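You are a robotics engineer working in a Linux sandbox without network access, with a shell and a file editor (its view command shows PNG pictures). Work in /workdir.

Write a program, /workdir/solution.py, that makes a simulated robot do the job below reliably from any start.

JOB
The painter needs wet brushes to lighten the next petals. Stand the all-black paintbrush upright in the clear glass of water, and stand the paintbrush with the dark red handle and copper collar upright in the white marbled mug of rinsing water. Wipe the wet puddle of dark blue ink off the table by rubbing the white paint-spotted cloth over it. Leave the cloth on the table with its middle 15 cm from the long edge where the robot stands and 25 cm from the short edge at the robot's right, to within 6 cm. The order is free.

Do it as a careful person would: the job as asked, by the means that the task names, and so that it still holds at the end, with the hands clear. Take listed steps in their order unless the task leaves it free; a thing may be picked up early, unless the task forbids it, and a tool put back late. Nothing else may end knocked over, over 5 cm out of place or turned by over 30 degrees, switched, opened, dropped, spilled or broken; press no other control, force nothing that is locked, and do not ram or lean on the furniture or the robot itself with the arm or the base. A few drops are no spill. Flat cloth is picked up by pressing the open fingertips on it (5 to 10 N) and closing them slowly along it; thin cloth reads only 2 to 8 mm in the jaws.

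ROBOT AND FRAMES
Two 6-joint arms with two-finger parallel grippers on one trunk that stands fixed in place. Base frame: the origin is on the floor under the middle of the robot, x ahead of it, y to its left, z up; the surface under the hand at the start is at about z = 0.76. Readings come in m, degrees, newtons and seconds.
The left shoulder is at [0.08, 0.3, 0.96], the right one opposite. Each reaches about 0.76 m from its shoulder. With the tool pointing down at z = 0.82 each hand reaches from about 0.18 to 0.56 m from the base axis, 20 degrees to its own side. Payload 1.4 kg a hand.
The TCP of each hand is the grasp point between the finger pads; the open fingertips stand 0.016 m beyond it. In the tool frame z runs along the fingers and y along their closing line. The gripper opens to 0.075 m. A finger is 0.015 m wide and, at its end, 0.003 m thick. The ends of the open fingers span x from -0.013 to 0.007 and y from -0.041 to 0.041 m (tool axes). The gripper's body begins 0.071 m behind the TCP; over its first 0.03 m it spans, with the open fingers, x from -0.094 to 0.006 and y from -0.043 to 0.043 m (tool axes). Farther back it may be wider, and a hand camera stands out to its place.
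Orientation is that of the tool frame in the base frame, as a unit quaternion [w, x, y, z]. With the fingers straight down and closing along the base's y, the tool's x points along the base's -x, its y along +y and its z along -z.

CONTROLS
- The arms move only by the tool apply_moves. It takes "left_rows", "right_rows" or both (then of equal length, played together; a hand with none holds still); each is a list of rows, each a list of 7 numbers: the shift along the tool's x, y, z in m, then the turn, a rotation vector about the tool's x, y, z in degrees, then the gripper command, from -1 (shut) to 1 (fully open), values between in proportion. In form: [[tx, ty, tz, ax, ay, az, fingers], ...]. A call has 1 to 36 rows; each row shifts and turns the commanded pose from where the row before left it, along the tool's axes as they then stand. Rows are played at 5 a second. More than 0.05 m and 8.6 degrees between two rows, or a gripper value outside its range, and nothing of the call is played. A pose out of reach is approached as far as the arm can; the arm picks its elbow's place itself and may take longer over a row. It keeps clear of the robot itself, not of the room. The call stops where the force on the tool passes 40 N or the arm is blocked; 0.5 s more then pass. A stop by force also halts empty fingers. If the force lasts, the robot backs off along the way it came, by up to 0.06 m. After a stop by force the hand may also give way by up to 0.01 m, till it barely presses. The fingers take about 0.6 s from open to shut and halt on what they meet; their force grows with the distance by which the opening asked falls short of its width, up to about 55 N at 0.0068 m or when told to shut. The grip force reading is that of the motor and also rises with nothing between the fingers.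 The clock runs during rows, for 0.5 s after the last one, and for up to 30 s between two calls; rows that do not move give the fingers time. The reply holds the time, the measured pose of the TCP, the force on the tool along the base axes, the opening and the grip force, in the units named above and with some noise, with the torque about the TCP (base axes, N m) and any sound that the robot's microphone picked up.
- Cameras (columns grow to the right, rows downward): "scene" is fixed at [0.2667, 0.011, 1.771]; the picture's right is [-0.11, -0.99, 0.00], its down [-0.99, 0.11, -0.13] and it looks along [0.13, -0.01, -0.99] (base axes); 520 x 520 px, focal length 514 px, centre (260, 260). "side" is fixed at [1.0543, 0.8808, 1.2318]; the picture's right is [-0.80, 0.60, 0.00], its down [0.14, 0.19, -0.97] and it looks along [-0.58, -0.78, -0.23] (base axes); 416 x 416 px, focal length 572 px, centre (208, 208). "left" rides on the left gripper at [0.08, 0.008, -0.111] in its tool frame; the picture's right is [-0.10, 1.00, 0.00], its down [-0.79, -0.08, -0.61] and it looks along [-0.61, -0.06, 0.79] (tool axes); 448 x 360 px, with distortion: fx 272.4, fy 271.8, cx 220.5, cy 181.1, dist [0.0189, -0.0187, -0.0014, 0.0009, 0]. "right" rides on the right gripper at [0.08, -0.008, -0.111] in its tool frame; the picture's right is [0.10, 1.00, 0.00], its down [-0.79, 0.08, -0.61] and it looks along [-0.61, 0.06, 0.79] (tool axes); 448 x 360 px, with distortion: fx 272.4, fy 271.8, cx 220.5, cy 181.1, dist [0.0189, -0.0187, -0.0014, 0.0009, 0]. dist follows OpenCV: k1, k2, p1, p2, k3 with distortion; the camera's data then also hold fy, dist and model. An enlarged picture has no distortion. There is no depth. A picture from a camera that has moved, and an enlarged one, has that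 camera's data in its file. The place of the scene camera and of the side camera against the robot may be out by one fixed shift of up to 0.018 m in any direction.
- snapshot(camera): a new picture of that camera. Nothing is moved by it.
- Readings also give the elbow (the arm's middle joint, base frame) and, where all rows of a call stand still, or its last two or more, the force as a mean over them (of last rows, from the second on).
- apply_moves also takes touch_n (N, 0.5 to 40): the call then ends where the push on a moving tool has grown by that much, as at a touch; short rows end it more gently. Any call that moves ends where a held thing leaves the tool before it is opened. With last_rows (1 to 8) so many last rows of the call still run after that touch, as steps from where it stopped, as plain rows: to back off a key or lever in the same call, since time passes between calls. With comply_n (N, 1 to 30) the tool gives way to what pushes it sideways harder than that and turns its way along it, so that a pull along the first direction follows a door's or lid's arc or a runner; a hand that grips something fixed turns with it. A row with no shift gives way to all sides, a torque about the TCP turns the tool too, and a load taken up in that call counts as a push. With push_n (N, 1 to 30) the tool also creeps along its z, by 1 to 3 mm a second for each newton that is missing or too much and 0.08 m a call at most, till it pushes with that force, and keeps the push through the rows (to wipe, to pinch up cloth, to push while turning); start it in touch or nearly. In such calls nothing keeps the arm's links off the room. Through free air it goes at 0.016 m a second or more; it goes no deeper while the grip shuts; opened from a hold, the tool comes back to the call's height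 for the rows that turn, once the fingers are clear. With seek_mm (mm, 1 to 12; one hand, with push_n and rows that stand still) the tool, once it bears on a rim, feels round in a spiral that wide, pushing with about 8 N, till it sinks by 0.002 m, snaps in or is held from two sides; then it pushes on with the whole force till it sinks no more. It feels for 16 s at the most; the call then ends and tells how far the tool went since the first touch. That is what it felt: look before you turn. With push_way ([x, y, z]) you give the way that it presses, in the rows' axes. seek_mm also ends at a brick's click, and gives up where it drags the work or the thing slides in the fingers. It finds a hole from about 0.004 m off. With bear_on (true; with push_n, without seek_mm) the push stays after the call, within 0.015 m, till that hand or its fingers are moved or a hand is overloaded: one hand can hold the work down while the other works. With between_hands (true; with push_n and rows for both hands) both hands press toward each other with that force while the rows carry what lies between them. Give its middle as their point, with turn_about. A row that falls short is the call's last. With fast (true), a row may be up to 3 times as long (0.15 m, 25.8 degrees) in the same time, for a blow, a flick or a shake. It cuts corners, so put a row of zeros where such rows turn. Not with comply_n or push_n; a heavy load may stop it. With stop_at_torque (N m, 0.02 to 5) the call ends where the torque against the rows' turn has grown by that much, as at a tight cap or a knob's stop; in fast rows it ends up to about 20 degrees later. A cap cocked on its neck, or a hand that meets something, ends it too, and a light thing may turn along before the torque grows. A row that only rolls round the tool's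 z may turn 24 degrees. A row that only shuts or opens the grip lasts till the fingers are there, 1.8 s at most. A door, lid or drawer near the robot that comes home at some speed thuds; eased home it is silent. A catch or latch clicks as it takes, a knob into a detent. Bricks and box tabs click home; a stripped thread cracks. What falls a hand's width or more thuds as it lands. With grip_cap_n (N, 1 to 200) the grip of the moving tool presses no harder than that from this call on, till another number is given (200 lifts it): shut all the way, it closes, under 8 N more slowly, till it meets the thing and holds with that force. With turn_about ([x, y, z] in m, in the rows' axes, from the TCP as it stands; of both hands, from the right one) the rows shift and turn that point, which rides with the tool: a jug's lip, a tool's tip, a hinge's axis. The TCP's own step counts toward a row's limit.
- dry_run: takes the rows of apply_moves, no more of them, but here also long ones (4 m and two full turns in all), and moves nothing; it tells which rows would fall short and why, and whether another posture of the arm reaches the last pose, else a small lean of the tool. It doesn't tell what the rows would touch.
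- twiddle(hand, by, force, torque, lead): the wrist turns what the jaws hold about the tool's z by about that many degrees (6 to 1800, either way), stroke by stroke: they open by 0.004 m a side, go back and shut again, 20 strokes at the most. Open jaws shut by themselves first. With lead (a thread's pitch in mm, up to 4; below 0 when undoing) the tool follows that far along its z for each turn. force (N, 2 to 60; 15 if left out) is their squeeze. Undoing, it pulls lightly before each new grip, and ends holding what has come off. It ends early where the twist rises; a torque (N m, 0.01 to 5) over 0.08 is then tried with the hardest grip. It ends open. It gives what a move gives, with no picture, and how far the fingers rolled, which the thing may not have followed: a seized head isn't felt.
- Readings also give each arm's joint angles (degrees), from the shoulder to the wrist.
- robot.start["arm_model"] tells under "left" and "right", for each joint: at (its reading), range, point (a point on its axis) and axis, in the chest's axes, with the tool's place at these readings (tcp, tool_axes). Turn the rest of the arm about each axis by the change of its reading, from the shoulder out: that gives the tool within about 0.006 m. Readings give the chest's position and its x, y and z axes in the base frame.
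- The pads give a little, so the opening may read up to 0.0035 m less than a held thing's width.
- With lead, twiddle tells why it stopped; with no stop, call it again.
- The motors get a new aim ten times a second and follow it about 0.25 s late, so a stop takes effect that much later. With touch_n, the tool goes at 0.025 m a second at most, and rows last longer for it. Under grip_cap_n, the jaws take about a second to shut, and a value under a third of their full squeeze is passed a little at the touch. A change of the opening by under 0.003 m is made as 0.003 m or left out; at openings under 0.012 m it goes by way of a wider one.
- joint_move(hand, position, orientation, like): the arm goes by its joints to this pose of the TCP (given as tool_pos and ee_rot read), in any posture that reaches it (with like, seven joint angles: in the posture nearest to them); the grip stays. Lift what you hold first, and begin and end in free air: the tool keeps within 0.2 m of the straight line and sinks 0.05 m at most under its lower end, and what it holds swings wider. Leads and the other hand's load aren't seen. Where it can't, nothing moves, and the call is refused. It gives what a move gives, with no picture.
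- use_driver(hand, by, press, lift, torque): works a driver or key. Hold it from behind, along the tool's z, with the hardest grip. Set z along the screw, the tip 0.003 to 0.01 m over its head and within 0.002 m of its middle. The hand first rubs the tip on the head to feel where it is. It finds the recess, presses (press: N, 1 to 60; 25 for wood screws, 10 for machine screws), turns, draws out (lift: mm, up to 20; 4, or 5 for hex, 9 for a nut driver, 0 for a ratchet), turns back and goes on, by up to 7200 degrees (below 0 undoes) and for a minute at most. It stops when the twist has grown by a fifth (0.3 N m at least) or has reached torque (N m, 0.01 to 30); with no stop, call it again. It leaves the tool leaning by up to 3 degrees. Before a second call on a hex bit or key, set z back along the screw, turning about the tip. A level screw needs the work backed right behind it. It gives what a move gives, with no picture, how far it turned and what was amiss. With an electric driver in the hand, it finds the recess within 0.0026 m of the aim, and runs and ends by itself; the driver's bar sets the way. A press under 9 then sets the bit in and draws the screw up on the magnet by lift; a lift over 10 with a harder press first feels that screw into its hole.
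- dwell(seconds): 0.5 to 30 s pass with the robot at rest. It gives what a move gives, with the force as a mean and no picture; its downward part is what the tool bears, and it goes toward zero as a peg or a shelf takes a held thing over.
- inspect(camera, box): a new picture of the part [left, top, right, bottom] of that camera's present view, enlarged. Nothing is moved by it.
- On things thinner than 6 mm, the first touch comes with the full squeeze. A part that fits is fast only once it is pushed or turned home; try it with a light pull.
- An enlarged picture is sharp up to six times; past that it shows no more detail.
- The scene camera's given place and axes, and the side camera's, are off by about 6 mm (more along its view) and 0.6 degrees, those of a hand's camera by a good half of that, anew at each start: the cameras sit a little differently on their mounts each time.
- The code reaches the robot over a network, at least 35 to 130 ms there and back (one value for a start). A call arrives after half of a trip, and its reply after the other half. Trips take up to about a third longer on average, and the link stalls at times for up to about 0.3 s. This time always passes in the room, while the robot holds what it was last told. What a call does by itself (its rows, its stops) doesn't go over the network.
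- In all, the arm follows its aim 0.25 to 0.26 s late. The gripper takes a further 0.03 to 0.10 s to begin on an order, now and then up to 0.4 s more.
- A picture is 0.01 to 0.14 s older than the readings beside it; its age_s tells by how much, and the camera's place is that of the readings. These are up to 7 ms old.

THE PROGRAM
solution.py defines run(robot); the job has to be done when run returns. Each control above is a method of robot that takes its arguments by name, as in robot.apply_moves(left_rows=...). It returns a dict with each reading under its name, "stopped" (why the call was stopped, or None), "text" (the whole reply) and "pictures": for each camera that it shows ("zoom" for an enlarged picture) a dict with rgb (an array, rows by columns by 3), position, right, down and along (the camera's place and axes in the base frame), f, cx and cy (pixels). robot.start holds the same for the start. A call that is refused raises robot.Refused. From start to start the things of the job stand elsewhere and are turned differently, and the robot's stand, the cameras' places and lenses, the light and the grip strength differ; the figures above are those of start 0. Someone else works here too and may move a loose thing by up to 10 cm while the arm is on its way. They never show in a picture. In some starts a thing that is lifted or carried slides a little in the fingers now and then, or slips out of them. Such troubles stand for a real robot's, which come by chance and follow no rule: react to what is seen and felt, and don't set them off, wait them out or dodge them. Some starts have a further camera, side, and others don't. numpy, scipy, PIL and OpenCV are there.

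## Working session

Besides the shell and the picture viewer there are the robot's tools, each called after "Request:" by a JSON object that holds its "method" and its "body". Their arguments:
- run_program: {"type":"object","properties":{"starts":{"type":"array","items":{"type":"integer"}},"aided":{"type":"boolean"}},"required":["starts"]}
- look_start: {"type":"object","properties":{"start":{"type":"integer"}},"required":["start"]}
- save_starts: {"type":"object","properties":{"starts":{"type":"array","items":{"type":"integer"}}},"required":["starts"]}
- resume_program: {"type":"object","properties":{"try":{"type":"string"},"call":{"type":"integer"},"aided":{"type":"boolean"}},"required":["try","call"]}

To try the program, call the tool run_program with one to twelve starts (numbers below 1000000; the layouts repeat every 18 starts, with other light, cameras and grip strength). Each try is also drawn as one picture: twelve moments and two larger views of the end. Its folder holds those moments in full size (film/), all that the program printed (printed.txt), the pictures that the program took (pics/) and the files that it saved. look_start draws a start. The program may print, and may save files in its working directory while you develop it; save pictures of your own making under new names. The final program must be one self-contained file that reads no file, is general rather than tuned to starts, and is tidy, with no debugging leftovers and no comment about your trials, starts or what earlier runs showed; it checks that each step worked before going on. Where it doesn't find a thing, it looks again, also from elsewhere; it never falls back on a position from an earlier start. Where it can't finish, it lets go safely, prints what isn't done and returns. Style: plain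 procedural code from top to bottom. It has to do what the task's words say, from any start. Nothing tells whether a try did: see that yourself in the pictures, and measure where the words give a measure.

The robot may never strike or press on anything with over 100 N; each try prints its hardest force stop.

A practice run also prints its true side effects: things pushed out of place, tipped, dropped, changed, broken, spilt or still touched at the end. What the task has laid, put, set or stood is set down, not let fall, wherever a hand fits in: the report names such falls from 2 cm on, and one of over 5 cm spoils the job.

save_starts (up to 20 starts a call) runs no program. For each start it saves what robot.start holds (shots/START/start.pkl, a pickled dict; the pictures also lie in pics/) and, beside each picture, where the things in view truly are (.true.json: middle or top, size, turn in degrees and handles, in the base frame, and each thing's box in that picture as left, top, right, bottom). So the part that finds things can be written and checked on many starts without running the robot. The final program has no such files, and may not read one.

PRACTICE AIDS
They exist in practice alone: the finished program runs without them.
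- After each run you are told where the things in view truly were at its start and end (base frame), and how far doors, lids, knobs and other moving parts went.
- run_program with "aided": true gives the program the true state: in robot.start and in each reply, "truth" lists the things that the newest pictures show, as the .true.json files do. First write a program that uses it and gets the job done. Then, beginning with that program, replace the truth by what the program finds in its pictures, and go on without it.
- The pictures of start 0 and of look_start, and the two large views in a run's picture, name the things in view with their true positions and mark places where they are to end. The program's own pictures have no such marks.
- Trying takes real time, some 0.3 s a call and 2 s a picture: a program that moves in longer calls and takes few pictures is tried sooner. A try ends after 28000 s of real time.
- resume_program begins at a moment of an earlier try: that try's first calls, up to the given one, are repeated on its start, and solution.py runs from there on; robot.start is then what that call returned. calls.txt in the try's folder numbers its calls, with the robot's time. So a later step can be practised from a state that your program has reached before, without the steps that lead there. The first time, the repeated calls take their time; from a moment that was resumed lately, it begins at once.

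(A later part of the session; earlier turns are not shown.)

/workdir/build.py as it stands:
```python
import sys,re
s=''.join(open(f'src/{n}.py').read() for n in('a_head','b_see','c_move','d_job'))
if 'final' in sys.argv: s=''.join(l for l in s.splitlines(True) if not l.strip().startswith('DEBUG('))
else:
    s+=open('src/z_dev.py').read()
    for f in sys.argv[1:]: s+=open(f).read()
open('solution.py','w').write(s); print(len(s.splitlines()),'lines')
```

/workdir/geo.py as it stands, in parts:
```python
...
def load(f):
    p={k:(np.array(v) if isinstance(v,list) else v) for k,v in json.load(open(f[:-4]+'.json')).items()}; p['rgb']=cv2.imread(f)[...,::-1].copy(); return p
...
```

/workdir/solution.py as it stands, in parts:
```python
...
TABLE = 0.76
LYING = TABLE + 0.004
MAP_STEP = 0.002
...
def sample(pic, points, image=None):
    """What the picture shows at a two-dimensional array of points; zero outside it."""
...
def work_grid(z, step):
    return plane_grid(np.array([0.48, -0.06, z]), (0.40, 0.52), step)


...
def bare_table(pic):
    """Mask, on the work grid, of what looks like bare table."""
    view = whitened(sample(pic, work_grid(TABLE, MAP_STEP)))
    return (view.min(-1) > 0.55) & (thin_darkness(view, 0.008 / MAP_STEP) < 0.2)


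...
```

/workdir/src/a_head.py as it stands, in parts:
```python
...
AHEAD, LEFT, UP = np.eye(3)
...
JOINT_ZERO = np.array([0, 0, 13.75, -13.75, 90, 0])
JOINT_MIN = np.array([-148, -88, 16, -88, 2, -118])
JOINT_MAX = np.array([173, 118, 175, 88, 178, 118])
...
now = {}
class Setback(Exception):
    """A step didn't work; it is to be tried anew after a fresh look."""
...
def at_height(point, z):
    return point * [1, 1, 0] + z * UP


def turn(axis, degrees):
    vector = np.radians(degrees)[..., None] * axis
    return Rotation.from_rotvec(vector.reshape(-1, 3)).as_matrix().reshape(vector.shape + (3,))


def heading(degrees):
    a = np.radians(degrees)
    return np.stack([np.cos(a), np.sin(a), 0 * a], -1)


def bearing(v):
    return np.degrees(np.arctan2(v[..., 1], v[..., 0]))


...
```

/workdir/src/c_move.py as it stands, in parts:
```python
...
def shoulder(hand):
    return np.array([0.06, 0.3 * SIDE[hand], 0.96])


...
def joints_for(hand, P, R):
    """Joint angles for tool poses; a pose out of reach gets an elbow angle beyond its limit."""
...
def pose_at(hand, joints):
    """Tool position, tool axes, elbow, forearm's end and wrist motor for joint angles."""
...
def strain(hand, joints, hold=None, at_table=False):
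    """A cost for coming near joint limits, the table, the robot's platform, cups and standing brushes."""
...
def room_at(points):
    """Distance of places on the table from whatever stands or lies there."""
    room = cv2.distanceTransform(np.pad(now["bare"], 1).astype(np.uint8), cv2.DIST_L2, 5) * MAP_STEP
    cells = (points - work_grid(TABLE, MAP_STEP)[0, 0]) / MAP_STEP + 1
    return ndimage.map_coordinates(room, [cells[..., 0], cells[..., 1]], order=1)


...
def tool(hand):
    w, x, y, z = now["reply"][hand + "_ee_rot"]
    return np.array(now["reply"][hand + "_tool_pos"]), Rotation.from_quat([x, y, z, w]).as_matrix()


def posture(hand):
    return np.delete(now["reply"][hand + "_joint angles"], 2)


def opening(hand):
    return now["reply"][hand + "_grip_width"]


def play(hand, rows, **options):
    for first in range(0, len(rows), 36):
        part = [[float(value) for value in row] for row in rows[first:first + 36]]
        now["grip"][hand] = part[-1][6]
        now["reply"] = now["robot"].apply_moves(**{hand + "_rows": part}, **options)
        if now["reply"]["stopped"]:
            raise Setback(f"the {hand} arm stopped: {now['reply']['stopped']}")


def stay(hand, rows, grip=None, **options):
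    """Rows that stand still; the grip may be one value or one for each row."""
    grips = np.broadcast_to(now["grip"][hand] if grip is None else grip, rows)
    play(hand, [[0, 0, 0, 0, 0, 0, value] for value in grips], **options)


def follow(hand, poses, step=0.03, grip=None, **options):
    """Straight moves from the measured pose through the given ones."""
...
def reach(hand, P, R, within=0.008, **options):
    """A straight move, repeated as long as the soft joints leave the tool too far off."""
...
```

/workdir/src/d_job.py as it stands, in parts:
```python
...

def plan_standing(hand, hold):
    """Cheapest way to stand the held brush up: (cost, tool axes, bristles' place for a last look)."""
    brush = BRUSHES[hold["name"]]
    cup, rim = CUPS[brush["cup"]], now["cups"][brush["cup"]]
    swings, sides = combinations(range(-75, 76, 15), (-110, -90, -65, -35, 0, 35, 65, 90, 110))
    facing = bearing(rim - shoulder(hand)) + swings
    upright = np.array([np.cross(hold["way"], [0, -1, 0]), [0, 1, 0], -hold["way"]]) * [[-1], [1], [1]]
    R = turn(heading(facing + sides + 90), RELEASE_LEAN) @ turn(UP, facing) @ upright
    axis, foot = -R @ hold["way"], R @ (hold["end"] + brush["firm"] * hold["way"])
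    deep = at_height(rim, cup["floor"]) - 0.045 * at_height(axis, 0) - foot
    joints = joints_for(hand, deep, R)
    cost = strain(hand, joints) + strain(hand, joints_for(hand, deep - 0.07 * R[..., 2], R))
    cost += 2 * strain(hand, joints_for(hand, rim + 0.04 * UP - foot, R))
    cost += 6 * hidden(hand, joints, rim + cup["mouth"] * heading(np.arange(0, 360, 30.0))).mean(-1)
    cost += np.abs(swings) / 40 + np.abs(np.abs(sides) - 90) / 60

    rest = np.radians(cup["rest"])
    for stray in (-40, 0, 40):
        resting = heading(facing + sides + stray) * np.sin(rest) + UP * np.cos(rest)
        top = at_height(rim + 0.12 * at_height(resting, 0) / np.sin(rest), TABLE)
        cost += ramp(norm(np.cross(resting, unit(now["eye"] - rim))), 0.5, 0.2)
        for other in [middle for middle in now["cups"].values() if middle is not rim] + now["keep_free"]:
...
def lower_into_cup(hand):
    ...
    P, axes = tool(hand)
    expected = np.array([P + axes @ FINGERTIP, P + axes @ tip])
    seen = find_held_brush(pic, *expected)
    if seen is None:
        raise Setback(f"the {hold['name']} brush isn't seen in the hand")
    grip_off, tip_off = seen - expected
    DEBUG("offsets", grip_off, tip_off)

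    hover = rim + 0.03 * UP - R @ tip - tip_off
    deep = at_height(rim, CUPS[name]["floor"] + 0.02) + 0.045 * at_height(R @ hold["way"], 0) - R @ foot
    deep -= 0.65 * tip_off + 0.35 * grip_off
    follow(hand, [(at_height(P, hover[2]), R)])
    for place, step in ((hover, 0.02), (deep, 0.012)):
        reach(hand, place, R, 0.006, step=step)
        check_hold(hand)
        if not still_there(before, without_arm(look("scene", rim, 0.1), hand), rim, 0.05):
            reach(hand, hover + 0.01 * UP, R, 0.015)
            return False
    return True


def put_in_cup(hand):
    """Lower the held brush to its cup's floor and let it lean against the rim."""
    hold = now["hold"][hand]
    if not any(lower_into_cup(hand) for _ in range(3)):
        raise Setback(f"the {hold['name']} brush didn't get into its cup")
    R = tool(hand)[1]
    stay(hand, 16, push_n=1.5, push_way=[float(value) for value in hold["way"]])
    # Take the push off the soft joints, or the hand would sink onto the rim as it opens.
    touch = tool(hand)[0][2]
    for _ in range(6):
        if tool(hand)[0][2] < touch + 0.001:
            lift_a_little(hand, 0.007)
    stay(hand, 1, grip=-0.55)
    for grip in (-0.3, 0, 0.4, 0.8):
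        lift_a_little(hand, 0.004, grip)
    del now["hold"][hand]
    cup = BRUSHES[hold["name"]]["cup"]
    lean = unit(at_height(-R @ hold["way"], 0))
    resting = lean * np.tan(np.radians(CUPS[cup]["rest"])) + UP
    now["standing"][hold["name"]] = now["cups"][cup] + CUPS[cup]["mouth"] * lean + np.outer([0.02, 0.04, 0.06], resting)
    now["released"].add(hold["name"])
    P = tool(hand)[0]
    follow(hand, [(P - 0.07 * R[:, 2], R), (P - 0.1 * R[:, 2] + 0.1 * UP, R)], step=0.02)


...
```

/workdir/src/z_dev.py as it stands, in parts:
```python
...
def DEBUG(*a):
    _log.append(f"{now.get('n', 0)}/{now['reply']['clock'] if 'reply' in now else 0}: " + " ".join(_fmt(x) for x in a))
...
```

```bash
cd /workdir && python3 - <<'EOF'
def sub(p,*pairs):
    s=open(p).read()
    for a,b in pairs:
        assert s.count(a)==1,(p,a,s.count(a))
        s=s.replace(a,b)
    open(p,'w').write(s)
sub('src/a_head.py',("JOINT_MIN = np.array([-148, -88, 16, -88, 2, -118])","JOINT_MIN = np.array([-148, -88, 26, -88, 2, -118])"))
sub('src/c_move.py',
('''def play(hand, rows, **options):
''','''def bend_elbow(hand):
    """Bend an elbow that has gone straight; left so, it could fold the wrong way and stick there."""
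    joints = posture(hand)
    if joints[2] < JOINT_ZERO[2] + 2:
        joints += (40 - joints[2]) * np.array([0, -0.5, 1, -0.5, 0, 0])
        P, R = pose_at(hand, joints)
        now["reply"] = now["robot"].joint_move(hand=hand, position=P.tolist(), like=np.insert(joints, 2, 0).tolist(),
                                               orientation=np.roll(Rotation.from_matrix(R).as_quat(), 1).tolist())


def play(hand, rows, **options):
'''),
('''            raise Setback(f"the {hand} arm stopped: {now['reply']['stopped']}")
''','''            raise Setback(f"the {hand} arm stopped: {now['reply']['stopped']}")
    bend_elbow(hand)
'''))
sub('src/d_job.py',
('''def plan_standing(hand, hold):
''','''def plan_hover(hand, R, tip, place):
    """Cost and tool axes for holding the bristles at a place; the handle tips back to spare a stretched arm."""
    tilts = np.arange(0, 17, 4.0)
    tipped = turn(heading(bearing(place - shoulder(hand)) - 90), tilts) @ R[:, None]
    cost = strain(hand, joints_for(hand, place - tipped @ tip, tipped)) + tilts / 6
    return cost.min(1), tipped[np.arange(len(R)), cost.argmin(1)]


def plan_standing(hand, hold):
'''),
('''    cost += 2 * strain(hand, joints_for(hand, rim + 0.04 * UP - foot, R))
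''','''    cost += 2 * plan_hover(hand, R, hold["end"] + brush["firm"] * hold["way"], rim + 0.04 * UP)[0]
'''),
('''    hover = rim + 0.03 * UP - R @ tip - tip_off
''','''    mouth = rim + 0.03 * UP - tip_off
    _, (tipped,) = plan_hover(hand, R[None], tip, mouth)
    hover = mouth - tipped @ tip
    DEBUG("hover", np.degrees(Rotation.from_matrix(tipped @ R.T).magnitude()), joints_for(hand, hover, tipped))
'''),
('''    follow(hand, [(at_height(P, hover[2]), R)])
    for place, step in ((hover, 0.02), (deep, 0.012)):
        reach(hand, place, R, 0.006, step=step)
''','''    follow(hand, [(at_height(P, (mouth - R @ tip)[2]), R)])
    for place, axes, step in ((hover, tipped, 0.02), (deep, R, 0.012)):
        reach(hand, place, axes, 0.006, step=step)
'''),
('''            reach(hand, hover + 0.01 * UP, R, 0.015)
''','''            reach(hand, hover + 0.01 * UP, tipped, 0.015)
'''),
('''    R = tool(hand)[1]
    stay(hand, 16, push_n=1.5, push_way=[float(value) for value in hold["way"]])
''','''    R = tool(hand)[1]
    stay(hand, 16, push_n=1.5, push_way=hold["way"].tolist())
'''))
EOF
cat > tmp/hook_elbow.py <<'EOF'

def _run(robot):
    now.update(robot=robot, reply=robot.start, grip={"right": -1, "left": 1})
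    show = lambda: print(np.round(tool("right")[0], 3), posture("right"), now["reply"]["clock"], now["reply"]["stopped"], opening("right"), now["reply"]["right_finger_force"])
    show(); bend_elbow("right"); show()
    P, R = tool("right")
    follow("right", [(P + 0.02 * UP - 0.03 * AHEAD, R)]); show()
EOF
python3 build.py tmp/hook_elbow.py; sed -n '48,62p' runs/021_start999983/calls.txt | cut -c1-100
```

```text
1266 lines
48 92.6 s apply_moves
49 93.4 s apply_moves
50 94.2 s apply_moves
51 95.0 s apply_moves
52 95.8 s apply_moves
53 96.9 s dwell
54 102.0 s apply_moves
55 102.8 s apply_moves
56 103.7 s apply_moves
57 104.5 s apply_moves
58 105.2 s apply_moves
59 106.0 s apply_moves
60 106.9 s apply_moves
61 108.0 s dwell
62 112.9 s apply_moves
```

Request:
{"method": "resume_program", "body": {"try": "021_start999983", "call": 42}}

```text
start 999983: the program crashed; ended at 79 s after 0 calls; force stops 0; side effects: brush red is still touched; picture: runs/022_start999983/film.png
truly, at the start (base frame, m): black round brush middle [0.376, 0.12, 0.764], turned -90.0 degrees; water glass middle [0.681, -0.07, 0.806], turned -84.0 degrees; dark red round brush middle [0.421, 0.05, 0.764], turned -90.0 degrees; marbled mug middle [0.653, 0.066, 0.807], turned -79.0 degrees; blotting cloth middle [0.413, -0.222, 0.763], its own corners [[0.321, -0.143, 0.763], [0.334, -0.31, 0.763], [0.5, -0.299, 0.766], [0.488, -0.133, 0.763]], 100% lying open; white table top [0.775, 0.3, 0.76], turned -90.0 degrees; brush tuft middle [0.476, 0.12, 0.764], turned to -0.0 degrees (shut 0.0, open 75.0); blue grey paint pan middle [0.594, 0.25, 0.766], turned -101.0 degrees; burnt sienna paint pan middle [0.601, 0.288, 0.766], turned -101.0 degrees; lamp black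 paint pan middle [0.587, 0.212, 0.766], turned -101.0 degrees; sap green paint pan middle [0.608, 0.326, 0.766], turned -101.0 degrees; turquoise paint pan middle [0.616, 0.364, 0.766], turned -101.0 degrees; folding palette middle [0.624, 0.303, 0.766], turned -101.0 degrees; rose paint pan middle [0.632, 0.243, 0.766], turned -101.0 degrees; scarlet paint pan middle [0.64, 0.281, 0.766], turned -101.0 degrees; violet paint pan middle [0.625, 0.205, 0.766], turned -101.0 degrees
truly, at the end (base frame, m): black round brush middle [0.376, 0.12, 0.764], turned -90.0 degrees; water glass middle [0.681, -0.07, 0.806], turned -84.0 degrees; dark red round brush middle [0.682, 0.063, 0.937], turned 135.0 degrees; marbled mug middle [0.653, 0.065, 0.807], turned -79.0 degrees; blotting cloth middle [0.413, -0.222, 0.763], its own corners [[0.321, -0.143, 0.763], [0.334, -0.31, 0.763], [0.5, -0.299, 0.766], [0.488, -0.133, 0.763]], 100% lying open; white table top [0.775, 0.3, 0.76], turned -90.0 degrees; brush tuft middle [0.656, 0.062, 0.846], turned to -0.1 degrees (shut 0.0, open 75.0); violet paint pan middle [0.625, 0.205, 0.766], turned -101.0 degrees; marbled tray middle [0.851, 0.116, 0.77], turned -90.0 degrees; pink peony candle middle [0.89, 0.108, 0.793], turned -70.0 degrees; lamp black paint pan middle [0.587, 0.212, 0.766], turned -101.0 degrees; rose paint pan middle [0.632, 0.243, 0.766], turned -101.0 degrees; blue grey paint pan middle [0.594, 0.25, 0.766], turned -101.0 degrees; brush tuft middle [0.476, 0.12, 0.764], turned to -0.0 degrees (shut 0.0, open 75.0); scarlet paint pan middle [0.64, 0.281, 0.766], turned -101.0 degrees; palette lid middle [0.713, 0.286, 0.762], turned to 180.0 degrees (shut 0.0, open 180.0)
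truly, parts that move: brush tuft turns from 0 (shut) to 75 (open) degrees: -0 at the start, -0 to -0 on the way, -0 at the end; brush tuft turns from 0 (shut) to 75 (open) degrees: 0 at the start, 0 to 0 on the way, 0 at the end; brush tuft turns from 0 (shut) to 75 (open) degrees: -0 at the start, -0 to -0 on the way, -0 at the end; brush tuft turns from 0 (shut) to 75 (open) degrees: -0 at the start, -0 to -0 on the way, -0 at the end; brush tuft turns from 0 (shut) to 75 (open) degrees: -0 at the start, -0 to -0 on the way, -0 at the end; brush tuft turns from 0 (shut) to 75 (open) degrees: -0.1 at the start, -0.1 to -0.1 on the way, -0.1 at the end; brush tuft turns from 0 (shut) to 75 (open) degrees: -0.1 at the start, -0.1 to -0.1 on the way, -0.1 at the end; brush tuft turns from 0 (shut) to 75 (open) degrees: -0.1 at the start, -0.1 to -0.1 on the way, -0.1 at the end
[0.686 0.062 0.975] [25.2 75.6 12.9 20.8 68.3 -0.9] 78.9 None 0.0049 29.3
Traceback (most recent call last):
  File "solution.py", line 1255, in run
    _run(_Spy(robot))
    ~~~~^^^^^^^^^^^^^
  File "solution.py", line 1264, in _run
    show(); bend_elbow("right"); show()
            ~~~~~~~~~~^^^^^^^^^
  File "solution.py", line 584, in bend_elbow
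    P, R = pose_at(hand, joints)
    ^^^^
ValueError: too many values to unpack (expected 2)
```

Request:
{"method": "resume_program", "body": {"try": "021_start999983", "call": 45}}

```text
start 999983: the program crashed; ended at 89 s after 0 calls; force stops 0; side effects: brush red is still touched; picture: runs/023_start999983/film.png
truly, at the start (base frame, m): black round brush middle [0.376, 0.12, 0.764], turned -90.0 degrees; water glass middle [0.681, -0.07, 0.806], turned -84.0 degrees; dark red round brush middle [0.421, 0.05, 0.764], turned -90.0 degrees; marbled mug middle [0.653, 0.066, 0.807], turned -79.0 degrees; blotting cloth middle [0.413, -0.222, 0.763], its own corners [[0.321, -0.143, 0.763], [0.334, -0.31, 0.763], [0.5, -0.299, 0.766], [0.488, -0.133, 0.763]], 100% lying open; white table top [0.775, 0.3, 0.76], turned -90.0 degrees; brush tuft middle [0.476, 0.12, 0.764], turned to -0.0 degrees (shut 0.0, open 75.0); blue grey paint pan middle [0.594, 0.25, 0.766], turned -101.0 degrees; burnt sienna paint pan middle [0.601, 0.288, 0.766], turned -101.0 degrees; lamp black paint pan middle [0.587, 0.212, 0.766], turned -101.0 degrees; sap green paint pan middle [0.608, 0.326, 0.766], turned -101.0 degrees; turquoise paint pan middle [0.616, 0.364, 0.766], turned -101.0 degrees; folding palette middle [0.624, 0.303, 0.766], turned -101.0 degrees; rose paint pan middle [0.632, 0.243, 0.766], turned -101.0 degrees; scarlet paint pan middle [0.64, 0.281, 0.766], turned -101.0 degrees; violet paint pan middle [0.625, 0.205, 0.766], turned -101.0 degrees
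truly, at the end (base frame, m): black round brush middle [0.376, 0.12, 0.764], turned -90.0 degrees; water glass middle [0.681, -0.07, 0.806], turned -84.0 degrees; dark red round brush middle [0.584, 0.119, 0.968], turned -127.0 degrees; marbled mug middle [0.653, 0.065, 0.807], turned -79.0 degrees; blotting cloth middle [0.413, -0.222, 0.763], its own corners [[0.321, -0.143, 0.763], [0.334, -0.31, 0.763], [0.5, -0.299, 0.766], [0.488, -0.133, 0.763]], 100% lying open; white table top [0.775, 0.3, 0.76], turned -90.0 degrees; brush tuft middle [0.476, 0.12, 0.764], turned to -0.0 degrees (shut 0.0, open 75.0); lamp black paint pan middle [0.587, 0.212, 0.766], turned -101.0 degrees; violet paint pan middle [0.625, 0.205, 0.766], turned -101.0 degrees; blue grey paint pan middle [0.594, 0.25, 0.766], turned -101.0 degrees; rose paint pan middle [0.632, 0.243, 0.766], turned -101.0 degrees; burnt sienna paint pan middle [0.601, 0.288, 0.766], turned -101.0 degrees; scarlet paint pan middle [0.64, 0.281, 0.766], turned -101.0 degrees; folding palette middle [0.624, 0.303, 0.766], turned -101.0 degrees; sap green paint pan middle [0.608, 0.326, 0.766], turned -101.0 degrees; orange paint pan middle [0.647, 0.319, 0.766], turned -101.0 degrees
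truly, parts that move: brush tuft turns from 0 (shut) to 75 (open) degrees: -0 at the start, -0 to -0 on the way, -0 at the end; palette lid turns from 0 (shut) to 180 (open) degrees: 180 at the start, 180 to 180 on the way, 180 at the end
[0.539 0.147 0.998] [  45.4   70.9    2.1   65.2   84.4 -101.2] 88.7 None 0.0046 29.3
Traceback (most recent call last):
  File "solution.py", line 1255, in run
    _run(_Spy(robot))
    ~~~~^^^^^^^^^^^^^
  File "solution.py", line 1264, in _run
    show(); bend_elbow("right"); show()
            ~~~~~~~~~~^^^^^^^^^
  File "solution.py", line 584, in bend_elbow
    P, R = pose_at(hand, joints)
    ^^^^
ValueError: too many values to unpack (expected 2)
```

```bash
cd /workdir && sed -i 's/        P, R = pose_at(hand, joints)$/        P, R = pose_at(hand, joints)[:2]/' src/c_move.py && grep -n "pose_at(" src/*.py && python3 build.py tmp/hook_elbow.py
```

```text
src/c_move.py:32:def pose_at(hand, joints):
src/c_move.py:48:    P, R, elbow, cuff, motor = pose_at(hand, joints)
src/c_move.py:116:        P, R = pose_at(hand, joints)[:2]
src/c_move.py:175:    P, R = pose_at(hand, paths)[:2]
1266 lines
```

Request:
{"method": "resume_program", "body": {"try": "021_start999983", "call": 45}}

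```text
start 999983: the program ran to its end; ended at 92 s after 3 calls; force stops 0; side effects: brush red is still touched; picture: runs/024_start999983/film.png
truly, at the start (base frame, m): black round brush middle [0.376, 0.12, 0.764], turned -90.0 degrees; water glass middle [0.681, -0.07, 0.806], turned -84.0 degrees; dark red round brush middle [0.421, 0.05, 0.764], turned -90.0 degrees; marbled mug middle [0.653, 0.066, 0.807], turned -79.0 degrees; blotting cloth middle [0.413, -0.222, 0.763], its own corners [[0.321, -0.143, 0.763], [0.334, -0.31, 0.763], [0.5, -0.299, 0.766], [0.488, -0.133, 0.763]], 100% lying open; white table top [0.775, 0.3, 0.76], turned -90.0 degrees; brush tuft middle [0.476, 0.12, 0.764], turned to -0.0 degrees (shut 0.0, open 75.0); blue grey paint pan middle [0.594, 0.25, 0.766], turned -101.0 degrees; burnt sienna paint pan middle [0.601, 0.288, 0.766], turned -101.0 degrees; lamp black paint pan middle [0.587, 0.212, 0.766], turned -101.0 degrees; sap green paint pan middle [0.608, 0.326, 0.766], turned -101.0 degrees; turquoise paint pan middle [0.616, 0.364, 0.766], turned -101.0 degrees; folding palette middle [0.624, 0.303, 0.766], turned -101.0 degrees; rose paint pan middle [0.632, 0.243, 0.766], turned -101.0 degrees; scarlet paint pan middle [0.64, 0.281, 0.766], turned -101.0 degrees; violet paint pan middle [0.625, 0.205, 0.766], turned -101.0 degrees
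truly, at the end (base frame, m): black round brush middle [0.376, 0.12, 0.764], turned -90.0 degrees; water glass middle [0.681, -0.07, 0.806], turned -84.0 degrees; dark red round brush middle [0.549, 0.107, 0.958], turned -128.0 degrees; marbled mug middle [0.653, 0.065, 0.807], turned -79.0 degrees; blotting cloth middle [0.413, -0.222, 0.763], its own corners [[0.321, -0.143, 0.763], [0.334, -0.31, 0.763], [0.5, -0.299, 0.766], [0.488, -0.133, 0.763]], 100% lying open; white table top [0.775, 0.3, 0.76], turned -90.0 degrees; brush tuft middle [0.476, 0.12, 0.764], turned to -0.0 degrees (shut 0.0, open 75.0); lamp black paint pan middle [0.587, 0.212, 0.766], turned -101.0 degrees; violet paint pan middle [0.625, 0.205, 0.766], turned -101.0 degrees; blue grey paint pan middle [0.594, 0.25, 0.766], turned -101.0 degrees; rose paint pan middle [0.632, 0.243, 0.766], turned -101.0 degrees; burnt sienna paint pan middle [0.601, 0.288, 0.766], turned -101.0 degrees; scarlet paint pan middle [0.64, 0.281, 0.766], turned -101.0 degrees; folding palette middle [0.624, 0.303, 0.766], turned -101.0 degrees; sap green paint pan middle [0.608, 0.326, 0.766], turned -101.0 degrees; orange paint pan middle [0.647, 0.319, 0.766], turned -101.0 degrees
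truly, parts that move: brush tuft turns from 0 (shut) to 75 (open) degrees: -0 at the start, -0 to -0 on the way, -0 at the end; palette lid turns from 0 (shut) to 180 (open) degrees: 180 at the start, 180 to 180 on the way, 180 at the end
[0.539 0.147 0.998] [  45.4   70.9    2.1   65.2   84.4 -101.2] 88.7 None 0.0046 29.3
[0.533 0.142 0.992] [  45.5   70.8    2.2   67.7   84.5 -101.1] 89.6 None 0.0046 29.3
[0.506 0.137 0.991] [ 47.2  69.5   2.   74.1  85.5 -99.5] 91.5 None 0.0046 29.7
```

Request:
{"method": "resume_program", "body": {"try": "021_start999983", "call": 42}}

```text
start 999983: the program ran to its end; ended at 81 s after 2 calls; force stops 0; side effects: brush red is still touched; picture: runs/025_start999983/film.png
truly, at the start (base frame, m): black round brush middle [0.376, 0.12, 0.764], turned -90.0 degrees; water glass middle [0.681, -0.07, 0.806], turned -84.0 degrees; dark red round brush middle [0.421, 0.05, 0.764], turned -90.0 degrees; marbled mug middle [0.653, 0.066, 0.807], turned -79.0 degrees; blotting cloth middle [0.413, -0.222, 0.763], its own corners [[0.321, -0.143, 0.763], [0.334, -0.31, 0.763], [0.5, -0.299, 0.766], [0.488, -0.133, 0.763]], 100% lying open; white table top [0.775, 0.3, 0.76], turned -90.0 degrees; brush tuft middle [0.476, 0.12, 0.764], turned to -0.0 degrees (shut 0.0, open 75.0); blue grey paint pan middle [0.594, 0.25, 0.766], turned -101.0 degrees; burnt sienna paint pan middle [0.601, 0.288, 0.766], turned -101.0 degrees; lamp black paint pan middle [0.587, 0.212, 0.766], turned -101.0 degrees; sap green paint pan middle [0.608, 0.326, 0.766], turned -101.0 degrees; turquoise paint pan middle [0.616, 0.364, 0.766], turned -101.0 degrees; folding palette middle [0.624, 0.303, 0.766], turned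 -101.0 degrees; rose paint pan middle [0.632, 0.243, 0.766], turned -101.0 degrees; scarlet paint pan middle [0.64, 0.281, 0.766], turned -101.0 degrees; violet paint pan middle [0.625, 0.205, 0.766], turned -101.0 degrees
truly, at the end (base frame, m): black round brush middle [0.376, 0.12, 0.764], turned -90.0 degrees; water glass middle [0.681, -0.07, 0.806], turned -84.0 degrees; dark red round brush middle [0.649, 0.054, 0.929], turned 134.0 degrees; marbled mug middle [0.653, 0.065, 0.807], turned -79.0 degrees; blotting cloth middle [0.413, -0.222, 0.763], its own corners [[0.321, -0.143, 0.763], [0.334, -0.31, 0.763], [0.5, -0.299, 0.766], [0.488, -0.133, 0.763]], 100% lying open; white table top [0.775, 0.3, 0.76], turned -90.0 degrees; violet paint pan middle [0.625, 0.205, 0.766], turned -101.0 degrees; lamp black paint pan middle [0.587, 0.212, 0.766], turned -101.0 degrees; rose paint pan middle [0.632, 0.243, 0.766], turned -101.0 degrees; marbled tray middle [0.851, 0.116, 0.77], turned -90.0 degrees; blue grey paint pan middle [0.594, 0.25, 0.766], turned -101.0 degrees; pink peony candle middle [0.89, 0.108, 0.793], turned -70.0 degrees; scarlet paint pan middle [0.64, 0.281, 0.766], turned -101.0 degrees; burnt sienna paint pan middle [0.601, 0.288, 0.766], turned -101.0 degrees; palette lid middle [0.713, 0.286, 0.762], turned to 180.0 degrees (shut 0.0, open 180.0); folding palette middle [0.624, 0.303, 0.766], turned -101.0 degrees
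truly, parts that move: brush tuft turns from 0 (shut) to 75 (open) degrees: -0 at the start, -0 to -0 on the way, -0 at the end; palette lid turns from 0 (shut) to 180 (open) degrees: 180 at the start, 180 to 180 on the way, 180 at the end
[0.686 0.062 0.975] [25.2 75.6 12.9 20.8 68.3 -0.9] 78.9 None 0.0049 29.3
[0.672 0.057 0.952] [25.3 63.6 40.3  7.4 68.3 -0.9] 80.0 None 0.0049 29.3
[0.646 0.053 0.987] [26.2 51.9 56.2  1.  69.3 -0.8] 81.2 None 0.0049 29.7
```

```bash
cd /workdir && sed -i 's/joints += (40 - joints\[2\]) \* np.array(\[0, -0.5, 1, -0.5, 0, 0\])/joints += (55 - joints[2]) * np.array([0, -0.6, 1, -0.4, 0, 0])/' src/c_move.py && grep -n "55 - joints" src/c_move.py && python3 build.py tmp/hook_elbow.py; ls runs/021_start999983/pics | sed -n 9,30p | tr '\n' ' '; grep "shift\|: place\|pick plan\|: hold" runs/021_start999983/log.txt | head; head -c 700 runs/021_start999983/pics/000_scene.json; grep -n "def load" -A12 test_see.py geo.py | head -40
```

```text
115:        joints += (55 - joints[2]) * np.array([0, -0.6, 1, -0.4, 0, 0])
1266 lines
010_scene.json 010_scene.png 013_right.json 013_right.png 019_scene.json 019_scene.png 021_scene.json 021_scene.png 022_zoom.json 022_zoom.png 023_zoom.json 023_zoom.png 027_right.json 027_right.png 029_right.json 029_right.png 040_zoom.json 040_zoom.png 046_zoom.json 046_zoom.png 049_zoom.json 049_zoom.png 10/22.2: shift [0.003691 0.006556 -2.22e-16] 751 833
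15/30.8: place [0.432 -0.2 0.76]
19/33.4: pick plan red [0.333 0.05688 0.764] -0.5 5.9 24.9 right -12.5 12 0.05 put_in_cup
28/57.5: hold {name:red end:[-0.05499 -7.913e-19 0.001449] way:[0.978 1.489e-17 0.208]} 0.0049
{"position": [0.4834, 0.1584, 1.7298], "right": [-0.9401, 0.3409, 0.0], "down": [0.3292, 0.9078, -0.2598], "along": [-0.0886, -0.2442, -0.9657], "f": 465.6, "cx": 260.0, "cy": 260.0, "age_s": 0.028}geo.py:3:def load(f):
geo.py-4-    p={k:(np.array(v) if isinstance(v,list) else v) for k,v in json.load(open(f[:-4]+'.json')).items()}; p['rgb']=cv2.imread(f)[...,::-1].copy(); return p
geo.py-5-def back(p,u,v,z):
geo.py-6-    d=p['along']+p['right']*(u-p['cx'])/p['f']+p['down']*(v-p['cy'])/p['f']; return p['position']+d*(z-p['position'][2])/d[2]
geo.py-7-if __name__=='__main__':
geo.py-8-    p=load('runs/002_start0/pics/001_zoom.png')
geo.py-9-    print('mug outer',np.linalg.norm(back(p,145,237,.855)-back(p,385,237,.855))/2,'inner',np.linalg.norm(back(p,152,237,.855)-back(p,378,237,.855))/2)
geo.py-10-    print('far rim inner',back(p,265,125,.855),'near',back(p,265,348,.855),[ (z,back(p,268,151,z)[0].round(4)) for z in(.82,.825,.83,.835,.84)])
geo.py-11-    p=load('runs/002_start0/pics/002_zoom.png')
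geo.py-12-    print('glass',np.linalg.norm(back(p,171,180,.852)-back(p,418,180,.852))/2,back(p,295,180,.852))
geo.py-13-    p=load('runs/002_start0/pics/003_zoom.png')
geo.py-14-    for n,a,b in(('red',(250,94),(278,380)),('black',(153,165),(180,467))): print(n,back(p,*a,.764),back(p,*b,.764))
geo.py-15-    print('collar',back(p,252,119,.764),back(p,257,169,.764))
```

Request:
{"method": "resume_program", "body": {"try": "021_start999983", "call": 45}}

```text
start 999983: the program crashed; ended at 91 s after 2 calls; force stops 0; side effects: brush red is still touched; picture: runs/026_start999983/film.png
truly, at the start (base frame, m): black round brush middle [0.376, 0.12, 0.764], turned -90.0 degrees; water glass middle [0.681, -0.07, 0.806], turned -84.0 degrees; dark red round brush middle [0.421, 0.05, 0.764], turned -90.0 degrees; marbled mug middle [0.653, 0.066, 0.807], turned -79.0 degrees; blotting cloth middle [0.413, -0.222, 0.763], its own corners [[0.321, -0.143, 0.763], [0.334, -0.31, 0.763], [0.5, -0.299, 0.766], [0.488, -0.133, 0.763]], 100% lying open; white table top [0.775, 0.3, 0.76], turned -90.0 degrees; brush tuft middle [0.476, 0.12, 0.764], turned to -0.0 degrees (shut 0.0, open 75.0); blue grey paint pan middle [0.594, 0.25, 0.766], turned -101.0 degrees; burnt sienna paint pan middle [0.601, 0.288, 0.766], turned -101.0 degrees; lamp black paint pan middle [0.587, 0.212, 0.766], turned -101.0 degrees; sap green paint pan middle [0.608, 0.326, 0.766], turned -101.0 degrees; turquoise paint pan middle [0.616, 0.364, 0.766], turned -101.0 degrees; folding palette middle [0.624, 0.303, 0.766], turned -101.0 degrees; rose paint pan middle [0.632, 0.243, 0.766], turned -101.0 degrees; scarlet paint pan middle [0.64, 0.281, 0.766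], turned -101.0 degrees; violet paint pan middle [0.625, 0.205, 0.766], turned -101.0 degrees
truly, at the end (base frame, m): black round brush middle [0.376, 0.12, 0.764], turned -90.0 degrees; water glass middle [0.681, -0.07, 0.806], turned -84.0 degrees; dark red round brush middle [0.563, 0.1, 0.971], turned -127.0 degrees; marbled mug middle [0.653, 0.065, 0.807], turned -79.0 degrees; blotting cloth middle [0.413, -0.222, 0.763], its own corners [[0.321, -0.143, 0.763], [0.334, -0.31, 0.763], [0.5, -0.299, 0.766], [0.488, -0.133, 0.763]], 100% lying open; white table top [0.775, 0.3, 0.76], turned -90.0 degrees; brush tuft middle [0.476, 0.12, 0.764], turned to -0.0 degrees (shut 0.0, open 75.0); lamp black paint pan middle [0.587, 0.212, 0.766], turned -101.0 degrees; violet paint pan middle [0.625, 0.205, 0.766], turned -101.0 degrees; blue grey paint pan middle [0.594, 0.25, 0.766], turned -101.0 degrees; rose paint pan middle [0.632, 0.243, 0.766], turned -101.0 degrees; burnt sienna paint pan middle [0.601, 0.288, 0.766], turned -101.0 degrees; scarlet paint pan middle [0.64, 0.281, 0.766], turned -101.0 degrees; folding palette middle [0.624, 0.303, 0.766], turned -101.0 degrees; sap green paint pan middle [0.608, 0.326, 0.766], turned -101.0 degrees; orange paint pan middle [0.647, 0.319, 0.766], turned -101.0 degrees
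truly, parts that move: brush tuft turns from 0 (shut) to 75 (open) degrees: -0 at the start, -0 to -0 on the way, -0 at the end; palette lid turns from 0 (shut) to 180 (open) degrees: 180 at the start, 180 to 180 on the way, 180 at the end
[0.539 0.147 0.998] [  45.4   70.9    2.1   65.2   84.4 -101.2] 88.7 None 0.0046 29.3
[0.52  0.129 1.002] [  45.4   68.5    2.3   73.    84.3 -101.1] 89.7 None 0.0046 29.3
Traceback (most recent call last):
  File "solution.py", line 1255, in run
    _run(_Spy(robot))
    ~~~~^^^^^^^^^^^^^
  File "solution.py", line 1266, in _run
    follow("right", [(P + 0.02 * UP - 0.03 * AHEAD, R)]); show()
    ~~~~~~^^^^^^^^^^^^^^^^^^^^^^^^^^^^^^^^^^^^^^^^^^^^^^
  File "solution.py", line 617, in follow
    play(hand, rows, **options)
    ~~~~^^^^^^^^^^^^^^^^^^^^^^^
  File "solution.py", line 595, in play
    raise Setback(f"the {hand} arm stopped: {now['reply']['stopped']}")
<run_path>.Setback: the right arm stopped: stopped in row 2 (right hand): the arm was blocked; the commanded pose is now the measured one
```

```bash
cd /workdir && sed -i 's/joints += (55 - joints\[2\])/joints += (80 - joints[2])/' src/c_move.py && python3 build.py tmp/hook_elbow.py; cat > tmp/laytest.py <<'EOF'
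import sys; sys.path.insert(0,'.')
from solution import *
import solution as S
from geo import load
np.set_printoptions(precision=3,suppress=True,linewidth=200)
pic=load('runs/021_start999983/pics/021_scene.png'); pic['position']=pic['position']+[0.0037,0.0066,0]
now.update(bare=bare_table(pic),cups={'mug':np.array([0.655,0.085,0.855]),'glass':np.array([0.685,-0.065,0.852])},standing={})
end,way=np.array([0.333,0.057,0.764]),AHEAD
offsets = work_grid(LYING, MAP_STEP) - (end + 0.1 * way)
now["bare"] |= (np.abs(offsets @ way) < 0.12) & (np.abs(offsets @ np.cross(UP, way)) < 0.018)
g=work_grid(TABLE,MAP_STEP); v=sample(pic,g).astype(np.uint8); r=room_at(g)
v2=v.copy(); v2[~now['bare']]=(255,0,0); v2[r>0.04,2]=0
cv2.imwrite('tmp/lay.png',np.hstack([v,v2])[::-1,::-1,::-1])
for y in (0.0,0.04,0.08,0.16): print(y,room_at(np.array([0.33,y,0])+np.linspace(0,.2,9)[:,None]*AHEAD))
EOF
python3 tmp/laytest.py
```

```text
1266 lines
0.0 [0.048 0.033 0.009 0.    0.    0.02  0.042 0.065 0.089]
0.04 [0.048 0.053 0.041 0.038 0.038 0.047 0.063 0.083 0.079]
0.08 [0.044 0.042 0.042 0.042 0.042 0.043 0.044 0.048 0.062]
0.16 [0.028 0.029 0.028 0.026 0.03  0.028 0.032 0.038 0.053]
```

Request:
{"method": "resume_program", "body": {"try": "021_start999983", "call": 45}}

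```text
start 999983: the program crashed; ended at 91 s after 2 calls; force stops 0; side effects: brush red is still touched; picture: runs/027_start999983/film.png
truly, at the start (base frame, m): black round brush middle [0.376, 0.12, 0.764], turned -90.0 degrees; water glass middle [0.681, -0.07, 0.806], turned -84.0 degrees; dark red round brush middle [0.421, 0.05, 0.764], turned -90.0 degrees; marbled mug middle [0.653, 0.066, 0.807], turned -79.0 degrees; blotting cloth middle [0.413, -0.222, 0.763], its own corners [[0.321, -0.143, 0.763], [0.334, -0.31, 0.763], [0.5, -0.299, 0.766], [0.488, -0.133, 0.763]], 100% lying open; white table top [0.775, 0.3, 0.76], turned -90.0 degrees; brush tuft middle [0.476, 0.12, 0.764], turned to -0.0 degrees (shut 0.0, open 75.0); blue grey paint pan middle [0.594, 0.25, 0.766], turned -101.0 degrees; burnt sienna paint pan middle [0.601, 0.288, 0.766], turned -101.0 degrees; lamp black paint pan middle [0.587, 0.212, 0.766], turned -101.0 degrees; sap green paint pan middle [0.608, 0.326, 0.766], turned -101.0 degrees; turquoise paint pan middle [0.616, 0.364, 0.766], turned -101.0 degrees; folding palette middle [0.624, 0.303, 0.766], turned -101.0 degrees; rose paint pan middle [0.632, 0.243, 0.766], turned -101.0 degrees; scarlet paint pan middle [0.64, 0.281, 0.766], turned -101.0 degrees; violet paint pan middle [0.625, 0.205, 0.766], turned -101.0 degrees
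truly, at the end (base frame, m): black round brush middle [0.376, 0.12, 0.764], turned -90.0 degrees; water glass middle [0.681, -0.07, 0.806], turned -84.0 degrees; dark red round brush middle [0.576, 0.115, 0.958], turned -127.0 degrees; marbled mug middle [0.653, 0.065, 0.807], turned -79.0 degrees; blotting cloth middle [0.413, -0.222, 0.763], its own corners [[0.321, -0.143, 0.763], [0.334, -0.31, 0.763], [0.5, -0.299, 0.766], [0.488, -0.133, 0.763]], 100% lying open; white table top [0.775, 0.3, 0.76], turned -90.0 degrees; brush tuft middle [0.476, 0.12, 0.764], turned to -0.0 degrees (shut 0.0, open 75.0); lamp black paint pan middle [0.587, 0.212, 0.766], turned -101.0 degrees; violet paint pan middle [0.625, 0.205, 0.766], turned -101.0 degrees; blue grey paint pan middle [0.594, 0.25, 0.766], turned -101.0 degrees; rose paint pan middle [0.632, 0.243, 0.766], turned -101.0 degrees; burnt sienna paint pan middle [0.601, 0.288, 0.766], turned -101.0 degrees; scarlet paint pan middle [0.64, 0.281, 0.766], turned -101.0 degrees; folding palette middle [0.624, 0.303, 0.766], turned -101.0 degrees; sap green paint pan middle [0.608, 0.326, 0.766], turned -101.0 degrees; orange paint pan middle [0.647, 0.319, 0.766], turned -101.0 degrees
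truly, parts that move: brush tuft turns from 0 (shut) to 75 (open) degrees: -0 at the start, -0 to -0 on the way, -0 at the end; palette lid turns from 0 (shut) to 180 (open) degrees: 180 at the start, 180 to 180 on the way, 180 at the end
[0.539 0.148 0.997] [  45.5   71.1    2.2   65.    84.5 -100.9] 88.7 None 0.0046 29.3
[0.532 0.143 0.991] [  45.6   71.     2.1   67.8   84.4 -100.9] 89.9 None 0.0046 29.3
Traceback (most recent call last):
  File "solution.py", line 1255, in run
    _run(_Spy(robot))
    ~~~~^^^^^^^^^^^^^
  File "solution.py", line 1266, in _run
    follow("right", [(P + 0.02 * UP - 0.03 * AHEAD, R)]); show()
    ~~~~~~^^^^^^^^^^^^^^^^^^^^^^^^^^^^^^^^^^^^^^^^^^^^^^
  File "solution.py", line 617, in follow
    play(hand, rows, **options)
    ~~~~^^^^^^^^^^^^^^^^^^^^^^^
  File "solution.py", line 595, in play
    raise Setback(f"the {hand} arm stopped: {now['reply']['stopped']}")
<run_path>.Setback: the right arm stopped: stopped in row 2 (right hand): the arm was blocked; the commanded pose is now the measured one
```

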